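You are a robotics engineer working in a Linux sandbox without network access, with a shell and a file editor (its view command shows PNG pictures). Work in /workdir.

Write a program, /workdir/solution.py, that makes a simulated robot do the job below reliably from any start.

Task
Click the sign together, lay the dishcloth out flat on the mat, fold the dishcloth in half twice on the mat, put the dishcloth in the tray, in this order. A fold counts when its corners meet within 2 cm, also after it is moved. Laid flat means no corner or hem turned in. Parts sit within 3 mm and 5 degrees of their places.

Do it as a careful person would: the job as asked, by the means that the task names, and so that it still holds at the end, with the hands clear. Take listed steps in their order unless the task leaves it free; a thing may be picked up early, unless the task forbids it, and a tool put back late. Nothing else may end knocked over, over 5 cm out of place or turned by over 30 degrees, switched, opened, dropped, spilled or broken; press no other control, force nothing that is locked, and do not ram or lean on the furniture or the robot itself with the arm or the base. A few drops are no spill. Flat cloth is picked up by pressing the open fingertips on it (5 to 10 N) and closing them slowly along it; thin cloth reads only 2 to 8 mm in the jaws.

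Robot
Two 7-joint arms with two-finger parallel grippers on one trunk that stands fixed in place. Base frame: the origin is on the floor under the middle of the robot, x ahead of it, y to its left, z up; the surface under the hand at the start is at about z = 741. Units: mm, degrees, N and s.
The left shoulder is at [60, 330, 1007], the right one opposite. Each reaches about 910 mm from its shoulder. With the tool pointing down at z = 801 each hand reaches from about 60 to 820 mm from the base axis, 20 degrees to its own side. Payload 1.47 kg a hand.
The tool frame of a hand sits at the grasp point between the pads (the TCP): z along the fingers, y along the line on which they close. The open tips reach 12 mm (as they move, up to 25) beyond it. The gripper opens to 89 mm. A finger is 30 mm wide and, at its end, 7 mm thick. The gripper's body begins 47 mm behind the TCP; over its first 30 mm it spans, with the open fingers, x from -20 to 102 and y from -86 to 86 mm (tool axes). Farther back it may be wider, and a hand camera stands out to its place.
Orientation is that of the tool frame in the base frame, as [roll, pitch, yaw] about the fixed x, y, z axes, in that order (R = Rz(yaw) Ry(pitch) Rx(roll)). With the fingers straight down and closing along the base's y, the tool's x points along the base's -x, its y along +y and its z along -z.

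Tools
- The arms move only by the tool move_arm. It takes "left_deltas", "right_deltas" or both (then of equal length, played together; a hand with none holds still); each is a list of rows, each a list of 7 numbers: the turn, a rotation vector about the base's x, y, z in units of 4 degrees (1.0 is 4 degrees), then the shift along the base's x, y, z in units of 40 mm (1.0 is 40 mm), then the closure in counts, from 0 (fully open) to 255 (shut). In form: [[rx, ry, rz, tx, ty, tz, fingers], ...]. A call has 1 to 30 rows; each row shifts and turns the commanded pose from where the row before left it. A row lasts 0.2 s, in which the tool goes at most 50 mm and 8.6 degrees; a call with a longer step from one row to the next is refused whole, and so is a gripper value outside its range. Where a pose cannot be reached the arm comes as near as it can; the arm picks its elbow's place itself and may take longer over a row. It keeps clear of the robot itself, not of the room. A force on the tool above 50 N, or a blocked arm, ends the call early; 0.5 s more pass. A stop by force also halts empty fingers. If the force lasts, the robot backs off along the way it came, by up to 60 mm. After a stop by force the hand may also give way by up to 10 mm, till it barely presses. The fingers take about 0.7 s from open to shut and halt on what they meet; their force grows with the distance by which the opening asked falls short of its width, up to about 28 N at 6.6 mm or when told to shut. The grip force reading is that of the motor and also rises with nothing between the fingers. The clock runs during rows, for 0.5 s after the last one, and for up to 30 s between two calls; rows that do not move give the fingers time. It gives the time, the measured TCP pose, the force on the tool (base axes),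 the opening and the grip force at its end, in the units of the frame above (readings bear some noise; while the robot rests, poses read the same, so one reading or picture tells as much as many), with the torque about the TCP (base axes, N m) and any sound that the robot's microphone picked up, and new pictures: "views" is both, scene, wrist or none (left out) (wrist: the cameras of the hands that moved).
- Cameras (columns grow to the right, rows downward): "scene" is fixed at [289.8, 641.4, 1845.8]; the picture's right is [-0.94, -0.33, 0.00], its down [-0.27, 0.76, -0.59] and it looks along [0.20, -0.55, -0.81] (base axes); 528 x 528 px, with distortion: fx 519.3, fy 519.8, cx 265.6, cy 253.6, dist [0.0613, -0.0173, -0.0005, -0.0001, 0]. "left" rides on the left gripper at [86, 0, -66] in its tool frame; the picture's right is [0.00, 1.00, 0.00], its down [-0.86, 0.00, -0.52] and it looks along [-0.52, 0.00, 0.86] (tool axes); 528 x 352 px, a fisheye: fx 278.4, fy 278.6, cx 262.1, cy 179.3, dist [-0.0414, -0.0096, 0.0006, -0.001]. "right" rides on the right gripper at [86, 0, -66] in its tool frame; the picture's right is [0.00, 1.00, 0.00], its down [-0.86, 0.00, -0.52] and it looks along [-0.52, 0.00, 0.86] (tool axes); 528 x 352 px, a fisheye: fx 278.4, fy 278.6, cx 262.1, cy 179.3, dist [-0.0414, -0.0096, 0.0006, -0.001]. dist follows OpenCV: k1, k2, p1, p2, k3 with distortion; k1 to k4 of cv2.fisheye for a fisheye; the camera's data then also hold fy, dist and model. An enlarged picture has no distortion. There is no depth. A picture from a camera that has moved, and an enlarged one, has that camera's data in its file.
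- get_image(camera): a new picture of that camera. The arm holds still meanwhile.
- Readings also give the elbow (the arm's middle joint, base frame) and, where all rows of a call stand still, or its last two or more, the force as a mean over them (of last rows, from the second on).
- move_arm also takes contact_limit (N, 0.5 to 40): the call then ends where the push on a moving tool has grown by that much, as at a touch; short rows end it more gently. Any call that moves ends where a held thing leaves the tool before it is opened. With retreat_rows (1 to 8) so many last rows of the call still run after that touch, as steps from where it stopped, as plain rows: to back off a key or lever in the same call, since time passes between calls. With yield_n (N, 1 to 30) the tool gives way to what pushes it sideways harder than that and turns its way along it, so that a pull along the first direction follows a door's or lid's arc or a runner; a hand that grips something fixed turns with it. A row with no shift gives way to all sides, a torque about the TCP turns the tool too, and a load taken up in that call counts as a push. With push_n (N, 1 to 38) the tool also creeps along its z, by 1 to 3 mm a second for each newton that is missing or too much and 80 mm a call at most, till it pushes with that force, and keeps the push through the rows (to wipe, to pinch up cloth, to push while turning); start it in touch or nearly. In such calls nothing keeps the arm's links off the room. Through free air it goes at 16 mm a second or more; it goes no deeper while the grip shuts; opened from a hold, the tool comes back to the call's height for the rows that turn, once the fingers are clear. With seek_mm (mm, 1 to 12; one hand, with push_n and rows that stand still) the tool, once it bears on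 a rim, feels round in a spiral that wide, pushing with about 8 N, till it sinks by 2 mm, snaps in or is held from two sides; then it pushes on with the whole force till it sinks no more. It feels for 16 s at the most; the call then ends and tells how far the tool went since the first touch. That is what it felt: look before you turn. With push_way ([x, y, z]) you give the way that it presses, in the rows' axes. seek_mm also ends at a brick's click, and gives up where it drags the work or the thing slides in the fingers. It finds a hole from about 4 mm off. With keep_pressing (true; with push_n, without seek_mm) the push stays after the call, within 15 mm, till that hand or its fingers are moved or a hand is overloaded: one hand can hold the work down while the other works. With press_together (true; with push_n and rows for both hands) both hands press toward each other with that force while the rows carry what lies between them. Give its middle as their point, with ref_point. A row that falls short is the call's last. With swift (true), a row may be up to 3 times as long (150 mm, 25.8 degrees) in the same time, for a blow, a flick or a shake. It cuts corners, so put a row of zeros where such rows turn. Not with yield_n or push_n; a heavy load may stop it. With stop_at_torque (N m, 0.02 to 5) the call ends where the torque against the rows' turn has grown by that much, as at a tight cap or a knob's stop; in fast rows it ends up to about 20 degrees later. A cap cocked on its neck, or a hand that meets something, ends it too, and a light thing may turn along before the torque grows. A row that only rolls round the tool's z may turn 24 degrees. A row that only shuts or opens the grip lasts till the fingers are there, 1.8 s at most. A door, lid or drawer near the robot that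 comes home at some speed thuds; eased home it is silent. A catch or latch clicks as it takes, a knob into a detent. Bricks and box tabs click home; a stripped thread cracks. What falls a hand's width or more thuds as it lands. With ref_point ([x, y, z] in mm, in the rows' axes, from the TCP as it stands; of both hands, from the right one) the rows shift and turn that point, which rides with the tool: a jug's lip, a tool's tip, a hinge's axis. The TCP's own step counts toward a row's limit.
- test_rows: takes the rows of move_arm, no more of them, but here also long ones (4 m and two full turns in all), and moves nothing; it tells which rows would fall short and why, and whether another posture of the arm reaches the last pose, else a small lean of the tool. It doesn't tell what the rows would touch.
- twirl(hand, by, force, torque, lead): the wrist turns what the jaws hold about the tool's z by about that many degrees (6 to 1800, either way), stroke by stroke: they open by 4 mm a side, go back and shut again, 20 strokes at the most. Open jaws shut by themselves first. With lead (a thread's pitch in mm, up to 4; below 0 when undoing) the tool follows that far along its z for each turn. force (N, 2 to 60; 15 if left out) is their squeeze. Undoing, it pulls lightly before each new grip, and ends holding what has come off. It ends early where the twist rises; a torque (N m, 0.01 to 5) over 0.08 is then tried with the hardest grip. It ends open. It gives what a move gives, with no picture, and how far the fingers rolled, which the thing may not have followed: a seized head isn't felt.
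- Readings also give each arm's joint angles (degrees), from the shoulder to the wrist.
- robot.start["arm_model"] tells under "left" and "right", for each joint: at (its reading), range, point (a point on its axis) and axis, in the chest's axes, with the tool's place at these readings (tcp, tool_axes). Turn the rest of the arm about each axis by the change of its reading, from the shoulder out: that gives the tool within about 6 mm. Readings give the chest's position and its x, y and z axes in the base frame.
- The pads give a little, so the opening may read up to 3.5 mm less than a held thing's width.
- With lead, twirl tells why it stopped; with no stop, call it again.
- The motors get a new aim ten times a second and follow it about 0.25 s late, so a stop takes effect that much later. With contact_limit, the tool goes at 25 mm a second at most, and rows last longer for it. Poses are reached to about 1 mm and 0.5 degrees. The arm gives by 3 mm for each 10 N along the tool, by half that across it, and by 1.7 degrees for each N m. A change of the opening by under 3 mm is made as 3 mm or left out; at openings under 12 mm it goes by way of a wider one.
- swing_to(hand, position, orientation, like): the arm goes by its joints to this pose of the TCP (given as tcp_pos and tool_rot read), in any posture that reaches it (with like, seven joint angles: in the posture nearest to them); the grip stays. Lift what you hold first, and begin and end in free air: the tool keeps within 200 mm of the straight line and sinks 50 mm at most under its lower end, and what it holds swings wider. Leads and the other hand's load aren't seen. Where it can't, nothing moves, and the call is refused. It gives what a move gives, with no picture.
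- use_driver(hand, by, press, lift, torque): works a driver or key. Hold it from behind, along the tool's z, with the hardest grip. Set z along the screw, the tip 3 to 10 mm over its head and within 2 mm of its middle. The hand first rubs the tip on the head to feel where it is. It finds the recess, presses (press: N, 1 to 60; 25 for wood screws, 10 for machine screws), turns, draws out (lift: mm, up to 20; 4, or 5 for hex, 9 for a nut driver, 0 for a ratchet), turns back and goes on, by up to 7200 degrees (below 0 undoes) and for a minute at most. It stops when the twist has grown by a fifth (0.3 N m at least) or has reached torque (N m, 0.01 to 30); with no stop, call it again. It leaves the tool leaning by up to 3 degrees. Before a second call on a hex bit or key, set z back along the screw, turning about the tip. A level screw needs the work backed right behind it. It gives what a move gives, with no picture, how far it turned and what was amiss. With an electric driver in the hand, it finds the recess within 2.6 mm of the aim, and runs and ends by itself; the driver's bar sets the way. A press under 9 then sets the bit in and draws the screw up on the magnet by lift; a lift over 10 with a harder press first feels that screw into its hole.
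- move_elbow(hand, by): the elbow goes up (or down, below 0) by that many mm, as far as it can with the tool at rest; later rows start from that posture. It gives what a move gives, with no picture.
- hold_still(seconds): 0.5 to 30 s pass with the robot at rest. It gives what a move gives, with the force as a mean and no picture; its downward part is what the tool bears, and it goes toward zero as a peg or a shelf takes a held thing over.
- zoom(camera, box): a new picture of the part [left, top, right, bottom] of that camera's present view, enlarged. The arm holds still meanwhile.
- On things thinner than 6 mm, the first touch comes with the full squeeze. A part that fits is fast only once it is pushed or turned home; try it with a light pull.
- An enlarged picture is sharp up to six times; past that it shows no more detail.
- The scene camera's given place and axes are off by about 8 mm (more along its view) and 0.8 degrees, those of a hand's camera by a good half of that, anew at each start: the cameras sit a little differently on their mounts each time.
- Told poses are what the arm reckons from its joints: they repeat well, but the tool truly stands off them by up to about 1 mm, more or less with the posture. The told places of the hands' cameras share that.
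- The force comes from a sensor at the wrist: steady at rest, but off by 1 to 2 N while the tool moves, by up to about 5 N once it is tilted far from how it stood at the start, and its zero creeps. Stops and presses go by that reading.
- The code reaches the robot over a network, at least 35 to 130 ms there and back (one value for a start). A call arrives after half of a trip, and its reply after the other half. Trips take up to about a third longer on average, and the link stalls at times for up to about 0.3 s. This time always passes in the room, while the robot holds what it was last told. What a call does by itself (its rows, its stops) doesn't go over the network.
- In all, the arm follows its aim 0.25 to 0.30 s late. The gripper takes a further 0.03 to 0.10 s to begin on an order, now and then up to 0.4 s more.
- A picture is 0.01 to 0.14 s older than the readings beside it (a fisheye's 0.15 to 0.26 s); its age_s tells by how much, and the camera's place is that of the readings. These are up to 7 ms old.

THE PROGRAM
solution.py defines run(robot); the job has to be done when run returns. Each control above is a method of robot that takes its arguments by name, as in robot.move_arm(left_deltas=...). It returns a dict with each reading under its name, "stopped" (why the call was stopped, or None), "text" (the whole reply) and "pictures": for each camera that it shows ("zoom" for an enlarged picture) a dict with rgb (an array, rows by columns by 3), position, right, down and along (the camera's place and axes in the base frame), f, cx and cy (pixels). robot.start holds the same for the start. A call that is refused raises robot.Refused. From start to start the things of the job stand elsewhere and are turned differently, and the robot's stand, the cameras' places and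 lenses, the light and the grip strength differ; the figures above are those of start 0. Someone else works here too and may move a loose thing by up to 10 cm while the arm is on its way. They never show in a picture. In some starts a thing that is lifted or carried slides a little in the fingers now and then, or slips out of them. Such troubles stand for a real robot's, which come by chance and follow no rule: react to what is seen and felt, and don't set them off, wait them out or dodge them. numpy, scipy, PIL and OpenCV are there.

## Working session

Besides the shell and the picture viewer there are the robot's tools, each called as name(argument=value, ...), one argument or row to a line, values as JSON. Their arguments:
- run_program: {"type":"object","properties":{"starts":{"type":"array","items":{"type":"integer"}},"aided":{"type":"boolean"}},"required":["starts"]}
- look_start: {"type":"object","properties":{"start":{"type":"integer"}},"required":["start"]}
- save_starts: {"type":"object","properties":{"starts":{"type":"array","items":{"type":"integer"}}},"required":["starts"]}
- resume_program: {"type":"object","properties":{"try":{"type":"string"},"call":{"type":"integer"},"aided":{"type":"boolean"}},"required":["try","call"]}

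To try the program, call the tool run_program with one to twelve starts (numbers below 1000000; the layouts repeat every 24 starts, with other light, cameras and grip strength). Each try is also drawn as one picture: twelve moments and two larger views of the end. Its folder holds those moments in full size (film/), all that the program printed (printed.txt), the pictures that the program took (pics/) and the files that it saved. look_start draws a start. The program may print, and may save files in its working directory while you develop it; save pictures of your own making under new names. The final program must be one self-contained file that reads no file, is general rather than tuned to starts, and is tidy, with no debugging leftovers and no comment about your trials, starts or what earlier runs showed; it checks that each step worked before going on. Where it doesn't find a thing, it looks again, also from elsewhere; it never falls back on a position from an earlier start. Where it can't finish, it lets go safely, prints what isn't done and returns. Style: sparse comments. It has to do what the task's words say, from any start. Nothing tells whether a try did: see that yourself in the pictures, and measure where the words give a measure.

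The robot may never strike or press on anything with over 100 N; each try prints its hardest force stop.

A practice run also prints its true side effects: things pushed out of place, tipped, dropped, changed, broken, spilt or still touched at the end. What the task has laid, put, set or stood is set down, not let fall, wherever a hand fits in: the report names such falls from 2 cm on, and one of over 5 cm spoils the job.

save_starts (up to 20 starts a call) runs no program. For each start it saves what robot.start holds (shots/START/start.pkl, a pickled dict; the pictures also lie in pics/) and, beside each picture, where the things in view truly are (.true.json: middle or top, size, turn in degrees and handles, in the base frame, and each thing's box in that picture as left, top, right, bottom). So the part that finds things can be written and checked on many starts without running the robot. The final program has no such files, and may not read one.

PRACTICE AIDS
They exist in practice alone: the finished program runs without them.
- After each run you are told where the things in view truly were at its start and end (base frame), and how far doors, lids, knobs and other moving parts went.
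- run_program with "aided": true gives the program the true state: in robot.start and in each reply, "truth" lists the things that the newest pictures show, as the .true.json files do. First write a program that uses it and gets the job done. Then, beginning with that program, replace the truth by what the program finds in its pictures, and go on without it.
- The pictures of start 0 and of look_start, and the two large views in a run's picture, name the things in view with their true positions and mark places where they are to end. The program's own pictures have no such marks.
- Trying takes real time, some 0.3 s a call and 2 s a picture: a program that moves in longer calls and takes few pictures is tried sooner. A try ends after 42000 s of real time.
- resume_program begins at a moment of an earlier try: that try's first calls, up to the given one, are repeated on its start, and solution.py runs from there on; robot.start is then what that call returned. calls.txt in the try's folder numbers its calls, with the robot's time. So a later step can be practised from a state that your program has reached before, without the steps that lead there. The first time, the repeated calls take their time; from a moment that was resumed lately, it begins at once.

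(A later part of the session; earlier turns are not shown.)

```bash
cd /workdir && ls && wc -l src/*.py && cat src/dbg.py
```

```text
dev
fin.sh
lastz.sh
lastz2.sh
lg.sh
mk.sh
ms.sh
ov.sh
pics
pk.sh
runs
shots
solution.py
src
start0
states
tmp
   416 src/a_core.py
    81 src/b_view.py
   124 src/c_fit.py
   258 src/d_parts.py
   145 src/dbg.py
   457 src/e_chart.py
   159 src/f_plan.py
   430 src/g_sign.py
   261 src/h_cloth.py
   226 src/i_fold.py
    91 src/j_main.py
  2648 total

# ======== development only
import pickle, time
np.set_printoptions(precision=2, suppress=True, linewidth=200)
LOG = []; CAP=1300; VERBOSE=False
_call = Rig.call
def _logged(self, control, **a):
    if len(LOG)>CAP: raise Hopeless("call cap")
    r = _call(self, control, **a); LOG.append(r); return r
Rig.call = _logged
def show(h, tag=''):
    r = h.rig.reading; s = h.side
    extra = ' / '.join(l for l in r['text'].split('\n') if l and not l.startswith(('left_', 'right_', 'chest', 'time', 'left joints', 'right joints')))
    print(tag, '#%d' % len(LOG), 't', r['time'], s[0], r[s + '_tcp_pos'], r[s + '_tool_rot'], 'F', r[s + '_ft_force'], 'T', r[s + '_wrist_torque'], 'w', r[s + '_gripper_width'], 'q', np.round(r[s + '_joint angles']).astype(int).tolist(), extra)
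def truth(rig, name, say=True):
    for r in LOG[::-1] + [rig.robot.start]:
        t = [t for t in r.get('truth') or [] if t['name'] == name]
        if t:
            if say: print('  T', name, [(k.get('centre', k.get('top')), k.get('yaw'), k.get('tilt'), k.get('foot_top_z')) for k in t])
            return t
def dzoom(h, P, size):
    p, R = h.p, h.R
    Q = np.array([[0, 1, 0], [-.8567, 0, -.5158], [-.5158, 0, .8567]]) @ (R.T @ (P - p) - [86, 0, -66])
    r = np.hypot(Q[0], Q[1]) + 1e-9; th = np.arctan2(r, Q[2]); d = th * (1 - .0414 * th ** 2)
    u = 278 * d * Q[:2] / r + [264, 176]; hw = min(174, size / 2 / norm(Q) * 278); u = np.clip(u, hw, [528 - hw, 352 - hw])
    return h.rig.call('zoom', camera=h.side, box=[int(u[0] - hw), int(u[1] - hw), int(u[0] + hw), int(u[1] + hw)])['pictures']['zoom']
def dlook(P, yaw, elev, dist):
    R = tool(yaw, 90 - elev + 31)
    return np.array(P) - R @ [-.5158, 0, .8567] * dist - R @ [86, 0, -66], R
def nextcfg():
    import fcntl; lock=open('/workdir/dev/lock','w'); fcntl.flock(lock,fcntl.LOCK_EX)
    L = open('/workdir/dev/cfgs.txt').read().strip().split('\n'); open('/workdir/dev/cfgs.txt', 'w').write('\n'.join(L[1:]) + '\n'); print('CFG', L[0]); return eval('dict(%s)' % L[0])
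def true_part(t):
    cls={'sign foot':Foot,'sign post':Post,'card frame':Frame,'offer card':Card,'header clip':Clip}[t['name']]
    R=turn(Z,t['yaw'])
    if cls is Post and t['tilt']>45: R=R@turn(Y,90)
    if cls is Card: R=R@turn(X,-t['tilt'])
    q=cls(np.zeros(3),R); q.place(np.array(t['centre'],float)-R[:,2]*q.height/2,R)
    if cls in (Foot,Frame) and q.p[2]<745: q.place(at(q.p,TABLE),R)
    return q
def true_scene(rig,T):
    M=np.array(T['mat'][0]['top']); F=at(M+[225,100,0],740)
    rig.parts=[Foot(F,turn(Z,-90))]+[true_part(t) for n in ('sign post','card frame','offer card','header clip') for t in T[n]]
    c=T['offer card'][0]; rig.fixtures['block']=[Box(at(np.array(c['centre'])-heading(c['yaw']+90)*1.5,TABLE+10),turn(Z,c['yaw']),(76,28,20))]
    t=T['show tray'][0]; rig.tray=Box(at(t['top'],772),turn(Z,t['yaw']+90),(412,280,64)); rig.fixtures['tray']=walls(rig.tray)
    t=T['leaflet'][0] if 'leaflet' in T else dict(centre=F+[185,30,0],yaw=-90)
    c=np.array(t['centre'],float); R=turn(Z,t['yaw'])
    rig.fixtures['leaflet']=[Box(at(c,873)+R@[0,s*46,0],R@turn(X,s*19),(420,10,282)) for s in (1,-1)]
    return M
_measure=measure; SHOTS=[]; KEEP=False; KEEP_HUNT=True; MUTE=None
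def measure(rig,part,views,*a,**k):
    p0,R0=part.centre,part.R; before=part.pose; s=_measure(rig,part,views,*a,**k)
    if KEEP: pickle.dump(dict(name=part.name,before=before,after=part.pose,held=bool(part.holder),a=a,k=k,screens=[(b.centre,b.R,b.half*2) for b in screens(rig,part)],views=[({**v.picture,'rgb':cv2.imencode('.png',v.picture['rgb'])[1]},v.p,v.R,v.width,v.mount) for v in views]),open('m%03d.pkl'%len(SHOTS),'wb'))
    if MUTE is not None: MUTE.append(s)
    else: (dbg if s<.62 or norm(part.centre-p0)>3.5 else dbg2)('  meas m%d'%len(SHOTS),part.name,'sup %.2f'%s,part.centre.round(1),'d',(part.centre-p0).round(1),turn_between(R0,part.R).round(1))
    for v in views:
        im=(255*(v.rgb/255)**.7).astype(np.uint8); pts=np.vstack([outline(v,placed(m.look()[0],*m.pose),screens(rig,m),2)[0] for m in rig.parts if m.stands_on(part)])
        for u in v.project(pts): cv2.circle(im,tuple((u*8).round().astype(int).tolist()),11,(0,255,0),-1,shift=3)
        cv2.putText(im,'%d %s %.2f'%(len(LOG),part.name,s),(5,30),0,1,(255,0,255),2); cv2.imwrite('m%03d.jpg'%len(SHOTS),im[...,::-1]); SHOTS.append(0)
    return s
def all_truth(rig):
    T={}
    for r in [rig.robot.start]+LOG:
        for t in r.get('truth') or []: T.setdefault(t['name'],{})[tuple(np.round(np.array(t.get('centre',t.get('top')))/30)) if 'post' in t['name'] else 0]=t
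    return {k:list(v.values()) for k,v in T.items()}

def dbg2(*a): print('#%d'%len(LOG),*a,file=open('log.txt','a'))
def dbg(*a): dbg2(*a); QUIET or print('#%d'%len(LOG),*a)
QUIET=True
def _failed(self,*a):
    import traceback; dbg2('FAILED',*a,'<',' '.join(f.name for f in traceback.extract_stack()[-2:-7:-1])); Exception.__init__(self,*a)
Failed.__init__=_failed
_rec=recognise
def recognise(rig,part,eye):
    global MUTE
    MUTE=[]; ok=_rec(rig,part,eye); (dbg2 if ok else dbg)(' rec m%d'%len(SHOTS),part.name,ok,np.round(MUTE,2),part.centre.round()); MUTE=None
    return ok
def corners_true(rig,fresh=False):
    if fresh: rig.call('get_image',camera='scene')
    t=truth(rig,'dishcloth',False)
    return np.array(t[0]['own_corners'])[ORDER or [0,1,2,3]] if t else np.zeros((4,3))
def spread(C): return max(norm(a-c) for a in C for c in C)
def fmt(a): return str(np.round(a).astype(int).tolist()).replace(' ','')
ORDER=[]
def report(rig,cloth,tag):
    C=corners_true(rig,True); M=rig.mat[0]; head='%s m%.2f a%.2f yaw %.0f'%(tag,cloth.match,cloth.area/cloth.size.prod(),cloth.yaw)
    if not C.any(): return dbg(head)
    dbg2(tag,fmt(C-M))
    if tag in ('open','cover'):
        C0=np.array(truth(rig,'dishcloth',False)[0]['own_corners']); ORDER[:]=[int(((C0-C0.mean(0))@d).argmax()) for d in ((-1,-1,0),(-1,1,0),(1,1,0),(1,-1,0))]
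        err=max(min(norm(c[:2]-k[:2]) for k in cloth.corners) for c in C)
        return dbg(head,'at',fmt((cloth.p-M)[:2]),'warp %.0f err %.0f'%(cloth.warp,err),'w',fmt(cloth.widths))
    v=cloth.R[:,0]*np.sign(cloth.R[1,0]); u=np.cross(v,Z)*CFG['way']
    if tag=='strip': return dbg(head,'B-T left,right',fmt((C[0]-C[1])@np.array([u,v]).T),fmt((C[3]-C[2])@np.array([u,v]).T))
    dbg(head,fmt((C[[0,2,3]]-C[1])@np.array([u,v,Z]).T),'SPREAD %.0f'%spread(C))
def hung(rig,tag,u):
    C=corners_true(rig,True); w=[float(h.width) for h in rig.hands if h.opening==0]
    if not C.any(): return dbg(tag,w)
    if spread(C)>200: return dbg(tag,fmt((C[0]-C[1])@np.array([u,-Z]).T),fmt((C[3]-C[2])@np.array([u,-Z]).T),w)
    u=u*np.sign((truth(rig,'dishcloth',False)[0]['centre']-C.mean(0))@u); dbg(tag,fmt((C[[0,2,3]]-C[1])@np.array([u,-Z]).T),'S%.0f'%spread(C),w)
def recall(robot):
    p=[t for t in robot.start['truth'] if t['name']=='dishcloth'][0]['centre']
    for n in range(24):
        for f in __import__('glob').glob('/workdir/shots/%d/pics/*.true.json'%n):
            j=__import__('json').load(open(f)); j=j if isinstance(j,list) else next(v for v in j.values() if isinstance(v,list))
            if any(t['name']=='dishcloth' and norm(np.subtract(t['centre'],p))<2.5 for t in j):
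                rig=restore(robot,sorted(__import__('glob').glob('/workdir/states/%d.pkl'%(72+n)))[0]); fake_sign(rig); rig.layout=72+n; return rig
def keep(rig,name='state.pkl'):
    pickle.dump(dict(tray=(rig.tray.centre,rig.tray.R,rig.tray.half*2),mat=rig.mat,low=rig.low,high=rig.high,fixtures={k:[(b.centre,b.R,b.half*2) for b in v] for k,v in rig.fixtures.items()},parts=[(q.name,q.pose) for q in rig.parts],mounts=[h.eye.mount for h in rig.hands]),open(name,'wb'))
def restore(robot,path):
    st=pickle.load(open(path,'rb')); rig=Rig(robot); rig.mat,rig.low,rig.high=st['mat'],st['low'],st['high']
    rig.fixtures={k:[Box(*b) for b in v] for k,v in st['fixtures'].items()}
    if len(rig.fixtures['tray'])==1: rig.tray=rig.fixtures['tray'][0]; rig.fixtures['tray']=walls(rig.tray)
    else: rig.tray=Box(*st['tray'])
    rig.parts=[{'foot':Foot,'post':Post,'frame':Frame,'card':Card,'clip':Clip}[n](*pose) for n,pose in st['parts']]
    for h,m in zip(rig.hands,st['mounts']): h.eye.mount,h.eye.calibrated=m,True
    return rig
def fake_sign(rig):
    f=rig.all(Foot)[0]; rig.fixtures['sign']=[Box(f.p+Z*85,f.R,(96,22,170))]
CFG=dict(ln=-27,film=0,snap=0,hd=0,iron=8,w0=45,pn=6,bite=25,sh=3.5,zb=7,d1=17,pull=0,way=-1,H=85,dx=62,gx=65,px=530,al=12,v=12,so=-3)
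def peek(rig,tag,zoom=None):
    C=corners_true(rig,True); dbg(tag,fmt(C-rig.mat[0]),'spread %.0f'%spread(C) if spread(C)<100 else '')
    return C
def shot(rig,tag):
    if not CFG['pics']: return
    peek(rig,tag); pic=LOG[-1]['pictures']['scene']; v=View(pic,Z,np.eye(3),0); u=v.project(at(rig.mat[0],800)); u=np.clip(u,110,418)
    rig.call('zoom',camera='scene',box=[int(k) for k in (*(u-110),*(u+110))])
def trace(rig,tag,way,second):
    if second or not CFG['trace']: return
    C=corners_true(rig,True); a,b=rig.left.p,rig.right.p; u=unit(at(a-b,0)); d=(C-(a+b)/2)@u
    dbg2(tag,'hem %.1f'%d.mean(),fmt(d)); CFG.setdefault('hems',[]).append(round(d.mean(),1))
def scene_box(rig,P,hw):
    pic=[r for r in LOG if 'scene' in (r.get('pictures') or {})][-1]['pictures']['scene']; u=np.clip(View(pic,Z,np.eye(3),0).project(P),hw,528-hw)
    return [int(k) for k in (*(u-hw),*(u+hw))]
def laid(rig,tag,u,v):
    C=corners_true(rig,True)
    if not C.any(): return dbg(tag)
    dbg(tag,fmt((C[[0,2,3]]-C[1])@np.array([u,v,Z]).T),'y%.0f'%(C[1]-rig.mat[0])[1])
def QUIETLY(f,*a):
    global QUIET
    q,QUIET=QUIET,True; f(*a); QUIET=q
def sign_report(rig):
    T=rig.call('get_image',camera='scene').get('truth') or []
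    f=[t for t in T if t['name']=='sign foot']
    if f: dbg('SIGN',*[t['name'].split()[-1]+fmt(np.subtract(t['centre'],at(f[0]['centre'],0))) for t in T if t['name'] in ('sign post','card frame','offer card','header clip')])
```

```bash
cd /workdir && cat src/i_fold.py src/j_main.py
```

```text
# ---------------------------------------------------------------- folding

DOWN = [0, 0, -1]
END_BITE = 44


def ease(n):
    return (1 - cos(180 * ramp(n))) / 2


def strip_place(rig):
    """Place and direction for the first fold: in easy reach, pointing at the tray, and so far from it that a hand gets at its end."""
    first = rig.mat[0] + X * np.clip(CFG['px'] - rig.mat[0][0], -30, 30)
    yaw = np.clip(bearing(first - X * 22 - tray_goal(rig.tray, first)), 90 - CFG['al'], 90 + CFG['al'])
    places = first + np.outer(range(0, 91, 5), Y)
    shapes = rig.right.shape(places - heading(yaw) * 188 + Z * tip(52), np.tile(tool(yaw - 90), (len(places), 1, 1)), 52)
    return places[np.minimum(rig.clearance(shapes, floor=False), 12).argmax()], yaw


def tray_goal(tray, p):
    """The point on the tray's long axis, near its middle, that is best reached from p."""
    return tray.centre + tray.R[:, 0] * np.clip((p - tray.centre) @ tray.R[:, 0], -CFG['gx'], CFG['gx'])


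def fold_track(p, R, middle, goal, way, twist, hang=151):
    """Lifts the cloth till it hangs and lays it down, dragging the hem at first so that it trails."""
    lay = polyline([(-hang - 30, hang), (-hang - 15, hang - 20), (60 - hang, hang - 50), (-3, 11), (-2, 10)], 16)
    top = goal - way * (hang + 30)
    centres = ([(middle + Z * hang * t, 0) for t in (0, *ramp(12))]
               + [(middle + (top - middle) * t + Z * hang, t) for t in (*ease(14), 1, 1, 1)]
               + [(goal + way * d + Z * z, 1) for d, z in (*lay, (0, 7))])
    return [(centre + turn(Z, twist * t) @ (p - middle), turn(Z, twist * t) @ R) for centre, t in centres]


def bear_on(hands, push):
    """Presses the open fingertips down and rolls each tool till both its fingers bear alike."""
    idle = [(hand.force, hand.torque) for hand in hands]
    tools = [hand.aim_R for hand in hands]
    for rows in (8, 5, 5, 5, 5):
        together(hands, [[(None, R, None)] * rows for R in tools], push_n=push, push_way=DOWN)
        axes, levers = [np.cross(R[:, 1], Z) for R in tools], []
        for hand, (force, torque), axis in zip(hands, idle, axes):
            load = hand.force - force
            levers.append((1000 * (hand.torque - torque) @ axis - tip(hand.opening) * load @ hand.R[:, 1]) / max(load[2], 3))
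        dbg2('level', np.round(levers))  #dbg
        if np.abs(levers).max() < 4:
            break
        tools = [turn(axis, np.clip(lever, -35, 35) * push / 260) @ R for axis, lever, R in zip(axes, levers, tools)]


def pinch(hands, opening):
    together(hands, [[(None, None, None)] * 3] * len(hands))
    bear_on(hands, 8)
    closing = [(None, None, opening * (1 - t)) for t in ramp(10)] + [(None, None, 0)] * 2
    together(hands, [closing] * len(hands), push_n=8, push_way=DOWN)
    dbg2('pinch', [float(hand.width) for hand in hands])  #dbg
    if min(hand.width for hand in hands) < 1.2:
        together(hands, [[(hand.aim_p + Z * 6, None, w) for w in (20, 40, 50, 50)] for hand in hands])
        rise(hands)
        raise Failed("the cloth was not pinched")


def fold_lengthwise(rig, cloth, place, yaw):
    """Pinches both ends of the middle line, lifts the cloth till it hangs double and lays it down toward the robot."""
    ends = (cloth.corners[1] + cloth.corners[2]) / 2, (cloth.corners[0] + cloth.corners[3]) / 2
    middle, along = (ends[0] + ends[1]) / 2, unit(ends[0] - ends[1])
    way, choices = heading(yaw + 90), []
    for hand, end in zip(rig.hands, ends):
        p = end - along * hand.sign * 22 + Z * tip(50)
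        tracks = [fold_track(p, tool(bearing(along) + spin), middle, place + way * 70, way, yaw - bearing(along)) for spin in (0, 180)]
        choices.append(stances(hand, tracks, 50, marks=12))
    pair = best_pair(*choices)
    hands = approach(pair, 50)
    pinch(hands, 50)
    together(hands, [[(p, R, None) for p, R in stance.track[1:]] for stance in pair])
    dbg2('held', [float(h.width) for h in hands])  #dbg
    together(hands, [[(hand.aim_p + way * w / 2, None, w) for w in (10, 20, 30, 40, 50, 50)] for hand in hands])
    rise(hands)


def scoop(stance, outward, bite, thickness):
    """Takes all layers at an edge: one finger holds them down while the other, bearing on the mat, sweeps them up."""
    hand, opening, R, axis = stance.hand, bite + 8, stance.track[0][1], np.cross(outward, Z)
    roll, push = np.degrees(thickness / (opening + 7)), 11
    approach([stance], opening)
    hand.play(hand.line(R=turn(axis, -roll) @ R) + [(None, None, None)] * 3)
    if CFG['snap'] and thickness>3: hand.eye.zoom(hand.p+hand.R[:,2]*25,90)  #dbg
    force, torque = hand.force, hand.torque
    for _ in range(5):
        together([hand], [[(None, turn(axis, -roll) @ R, None)] * 6], push_n=push)
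        load = hand.force - force
        miss = 0.08 * (opening + 7) - (1000 * (hand.torque - torque) @ axis - tip(opening) * load @ outward) / max(load[2], 3)
        dbg2('miss %.1f roll %.2f' % (miss, roll), hand.p, load)  #dbg
        if abs(miss) < 4:
            break
        roll += np.clip(miss, -20, 20) * push / 220
    start = hand.aim_p
    sweep = [(start - outward * opening / 2 * t, turn(axis, -roll - 2.2 * t) @ R, opening * (1 - t)) for t in ramp(10)]
    if CFG['film'] and thickness>3:  #dbg
        snap=lambda: hand.eye.zoom(hand.p+hand.R[:,2]*15,75); snap()  #dbg
        for part in (sweep[:3],sweep[3:6]): together([hand],[part+[(None,None,None)]],push_n=push); snap()  #dbg
        sweep=[sweep[8][:2]+(0,),sweep[9]]  #dbg
    together([hand], [sweep + [(None, None, 0)] * 6], push_n=push)
    if CFG['film'] and thickness>3: snap()  #dbg
    low = hand.aim_p
    w = float(hand.width)  #dbg
    together([hand], [hand.line(low + Z * 30 - outward * 3, R, step=8) + [(None, None, None)] * 2])
    dbg('scoop', w, float(hand.width))  #dbg
    if CFG['snap'] and thickness>3: hand.eye.zoom(hand.p+hand.R[:,2]*25,90)  #dbg
    if hand.width < 0.78 * thickness:
        together([hand], [hand.line(low + Z * 10, step=8) + [(low + Z * 10 + outward * w / 2, None, w) for w in range(14, 85, 14)]])
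        rise([hand])
        raise Failed("not all layers of the cloth were taken")


def flip_track(p, R, along, goal, pull):
    """Draws the scooped end back and carries it over; there one finger stays put while the end unrolls, then brushes over it."""
    lifted = p + along * (END_BITE / 2 + 7) + Z * 30
    begin = lifted - along * (pull + min(21, 3 * pull))
    end = goal - along * (END_BITE + CFG['d1']) + Z * (16 + tip(0))
    drag = [lifted + (begin - lifted) * t for t in ease(8)]
    arc = [begin + (end - begin) * s + Z * 120 * sin(180 * t) for s, t in zip(ease(28), ramp(28))]
    release = [end + along * w / 2 for w in (12, 20, 30, 40, 50, 60, 70, 70)]
    brush = [end + along * (35 + d) - Z * z for d, z in polyline([(0, 0), (10, 16 - CFG['zb']), (42, 16 - CFG['zb']), (54, 0)], 9)]
    return [(q, R) for q in (p, *drag, *arc, *release, *brush)]


def far_end(hand, place):
    """The strip's left end, which the camera of the lifting hand sees near the given place."""
    stub = Cloth(bare_chart(hand.rig, [hand.eye.wide()], place[1] - 110), (110, 141))
    dbg('far', hand.side, round(float(stub.match), 2), stub.yaw, fmt(stub.end(1) - place))  #dbg
    return stub.end(1) if stub.match > 0.6 and norm(stub.end(1) - place) < 30 else place


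def fold_across(rig, strip):
    """Scoops up the right end, draws the strip onto the mat and turns that end over onto the other; returns where the cloth then lies."""
    along, across, end = strip.R[:, 0], strip.R[:, 1], strip.end(1)
    p = strip.end(-1) + along * (END_BITE / 2 - 4) + Z * (tip(END_BITE + 8) + 2)
    pull = np.clip((end - rig.mat[0]) @ along - 205, 0, 70)
    end = end - along * pull
    tracks = [flip_track(p, tool(bearing(along) + spin), along, end, pull) for spin in (90, -90)]
    stance = easiest([stance for hand in rig.hands for stance in stances(hand, tracks, END_BITE + 8, marks=16)])
    hand = stance.hand
    scoop(stance, -along, END_BITE, 2.2)
    together([hand], [[(p, R, None) for p, R in stance.track[1:23]]])
    QUIETLY(laid, rig, 'top %.0f' % pull, np.cross(Z, along), along)  #dbg
    shift = along * ((far_end(hand, end) - end) @ along) + across * (0.14 * pull - CFG['sh'])
    openings = [None] * 14 + [12, 20, 30, 40, 50, 60] + [70] * 20
    rows = [(p + shift * min(1, i / 8), R, w) for i, ((p, R), w) in enumerate(zip(stance.track[23:], openings))]
    for phase in (rows[:14], rows[14:22], rows[22:]):
        together([hand], [phase])
        QUIETLY(laid, rig, {id(rows[0]): 'down', id(rows[14]): 'open'}.get(id(phase[0]), 'brushed'), np.cross(Z, along), along)  #dbg
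    rise([hand])
    return end + shift - along * 100


def pat(rig, quarter, local, push):
    """Presses the shut fingertips on a place of the folded cloth, which flattens its bends there."""
    p = quarter.point(local) + Z * (tip(0) + 22)
    tracks = [[(p - Z * down, tool(quarter.yaw + spin)) for down in (0, 18)] for spin in (90, -90)]
    hands = approach([easiest([stance for hand in rig.hands for stance in stances(hand, tracks, 0, marks=2)])], 0)
    together(hands, [hands[0].line(p - Z * 12, step=3)])
    together(hands, [[(None, None, None)] * 12], push_n=push, push_way=DOWN)
    rise(hands)


def smooth(rig, quarter):
    """Flattens the corners, which the grip has left bent, and the spine, where the next grip goes."""
    pat(rig, quarter, quarter.corner((1, -1)) + (-14, 14), CFG['pn'])
    pat(rig, quarter, (quarter.edge(0, -1, CFG['so'], 25) + 7, CFG['so']), CFG['iron'])


# ---------------------------------------------------------------- putting the cloth away

def see_tray(rig):
    """Places the tray afresh and returns a chart of it."""
    rig.left.park()
    tray = rig.tray
    views = [view for d in (-70, 70) for view in look_down(rig.right, at(tray.centre, TABLE) + tray.R[:, 0] * d)]
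    views = views or look_down(rig.right, at(tray.centre, TABLE) + (-60, 90, 0))
    if not views:
        raise Failed("no camera can be brought over the tray")
    find_tray(rig, Chart(views))
    return Chart(views, rig.tray.centre - (210, 130, 0), rig.tray.centre + (210, 130, 0))


def ways_over(tray, p, outward):
    """Tracks that draw the cloth by its spine over the tray's rim and lay it on the floor behind.

    On the way the fingers point ahead, which leaves the top layer slack, so that the rim does not shift it.
    """
    across = tray.R[:, 1]
    goal = tray_goal(tray, p)
    ahead, length = unit(at(goal - p, 0)), norm(at(goal - p, 0))
    rim = length - 137 / abs(ahead @ across)
    way = polyline([(0, 30), (max(5, rim - 130), 35), (max(10, rim - 50), CFG['H']), (rim + 110, CFG['H']), (length + CFG['dx'], 24)], CFG['v'])
    for spin, lean in itertools.product((90, -90), (36, 28, 20, 12)):
        R, axis, twist = tool(bearing(outward) + spin), np.cross(Z, ahead), wrap(bearing(ahead) - bearing(outward))
        track = []
        leans = np.r_[CFG['ln'] * np.minimum(1, np.arange(1, len(way) - 1) / 7), CFG['ln'] + (lean - CFG['ln']) * ramp(14)]
        for i, ((s, z), leaning) in enumerate(zip([*way, *way[-1:].repeat(12, 0)], leans)):
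            now = turn(axis, leaning) @ turn(Z, twist * min(1, (i + 1) / 10)) @ R
            track.append((at(p, MAT) + ahead * s + Z * z - now[:, 2] * tip(0), now))
        parted = track[-1][0] + turn(axis, lean) @ -ahead * 14
        leaving = [(parted + ahead * 35 * t + Z * 60 * t * t, now) for t in ramp(8)]
        yield [(p, R), *track, *leaving], (45 - lean) / 3


def put_away(rig, quarter, bite):
    """Scoops up the spine, which lies toward the tray, and draws the cloth in."""
    hand, outward = rig.right, -quarter.R[:, 0]
    p = quarter.point((quarter.edge(0, -1, CFG['so'], 25), CFG['so'])) - outward * (bite / 2 - 4) + Z * (tip(bite + 8) + 2)
    tracks, drawbacks = zip(*ways_over(rig.tray, p - outward * (bite / 2 + 7) + Z * 30, outward))
    stance = easiest(stances(hand, [[(p, track[0][1]), *track] for track in tracks], 34, np.array(drawbacks), 24))
    dbg2('way', stance.cost.round(1), stance.track[-1][1][:, 2], 'heading %.0f' % bearing(stance.track[-9][0] - p))  #dbg
    scoop(stance, outward, bite, 3.4)
    rows = [(p, R, None) for p, R in stance.track[2:]]
    laid(rig, 's', np.cross(outward, Z), -outward)  #dbg
    together([hand], [rows[:-8]])
    QUIETLY(laid, rig, 'c', np.cross(outward, Z), -outward)  #dbg
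    up = hand.aim_R[:, 1] * np.sign(hand.aim_R[2, 1])
    together([hand], [[(hand.aim_p + up * (w - 6) / 2, None, w) for w in (14, 22, 34, 34)] + rows[-8:]])
    rise([hand])
    hand.move(at(rig.tray.centre, 960), tool(bearing(hand.aim_R[:, 0])))


# ---------------------------------------------------------------- the job

def persist(rig, step, *arguments):
    """Runs a step, which begins by looking, until it has worked."""
    for attempt in range(3):
        try:
            return step(rig, attempt, *arguments)
        except Failed as why:
            print(f"Trying again: {why}.")
            back_off(rig)
    raise Hopeless("it failed three times")


def first_fold(rig, attempt):
    cloth = lay_out(rig, rig.mat[0] + Y * (0 if attempt else 350))
    rig.left_to_do.pop("laying the cloth out", None)
    with contextlib.suppress(Failed):
        see_tray(rig)
    place, yaw = strip_place(rig)
    dbg('place', fmt(place - rig.mat[0]), round(yaw)); ORDER[:] = [ORDER[i] for i in (1, 2, 3, 0)]  #dbg
    fold_lengthwise(rig, cloth, place, yaw)
    return place


def second_fold(rig, attempt, place):
    strip = see_cloth(rig, place, HALF)
    report(rig, strip, 'strip')  #dbg
    if not strip.is_neat(0.88 - 0.03 * attempt):
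        raise Failed("the first fold is not neat")
    return fold_across(rig, strip)


def into_tray(rig, attempt, place):
    see_tray(rig)
    quarter = see_cloth(rig, place, QUARTER)
    report(rig, quarter, 'quarter'); rig.right.eye.zoom(quarter.p, 260)  #dbg
    if not quarter.is_neat(0.88 - 0.03 * attempt):
        raise Failed("the second fold is not neat")
    smooth(rig, quarter)
    quarter = see_cloth(rig, place, QUARTER)
    report(rig, quarter, 'quarter')  #dbg
    rig.left_to_do.pop("folding the cloth", None)
    put_away(rig, quarter, CFG['bite'] + 3 * attempt)


def check_tray(rig, attempt):
    laid = Cloth(see_tray(rig), QUARTER)
    report(rig, laid, 'tray'); rig.right.eye.zoom(laid.p, 300)  #dbg
    if laid.match < 0.7:
        raise Hopeless("the cloth does not lie folded in the tray")


def withdraw(rig):
    """Sets down whatever is still held and takes the hands away."""
    for hand in rig.hands:
        with contextlib.suppress(Failed):
            if hand.held:
                put_aside(hand)
    for hand in rig.hands * 2:
        with contextlib.suppress(Failed):
            back_off(rig)
            hand.park()


def do_sign(rig):
    build_sign(rig)
    rig.left_to_do.pop("clicking the sign together")


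def do_cloth(rig):
    place = persist(rig, first_fold)
    place = persist(rig, second_fold, place)
    persist(rig, into_tray, place)
    persist(rig, check_tray)
    rig.left_to_do.pop("putting the cloth in the tray")


def run(robot):
    rig = Rig(robot)
    rig.left_to_do = dict.fromkeys(("clicking the sign together", "laying the cloth out", "folding the cloth", "putting the cloth in the tray"))
    try:
        survey(rig)
        do_sign(rig)
        keep(rig); sign_report(rig)  #dbg
        do_cloth(rig)
    except (Failed, Hopeless) as why:
        print(f"Stopped: {why}.")
    withdraw(rig)
    print(f"Not done: {'; '.join(rig.left_to_do)}." if rig.left_to_do else "Done.")
```

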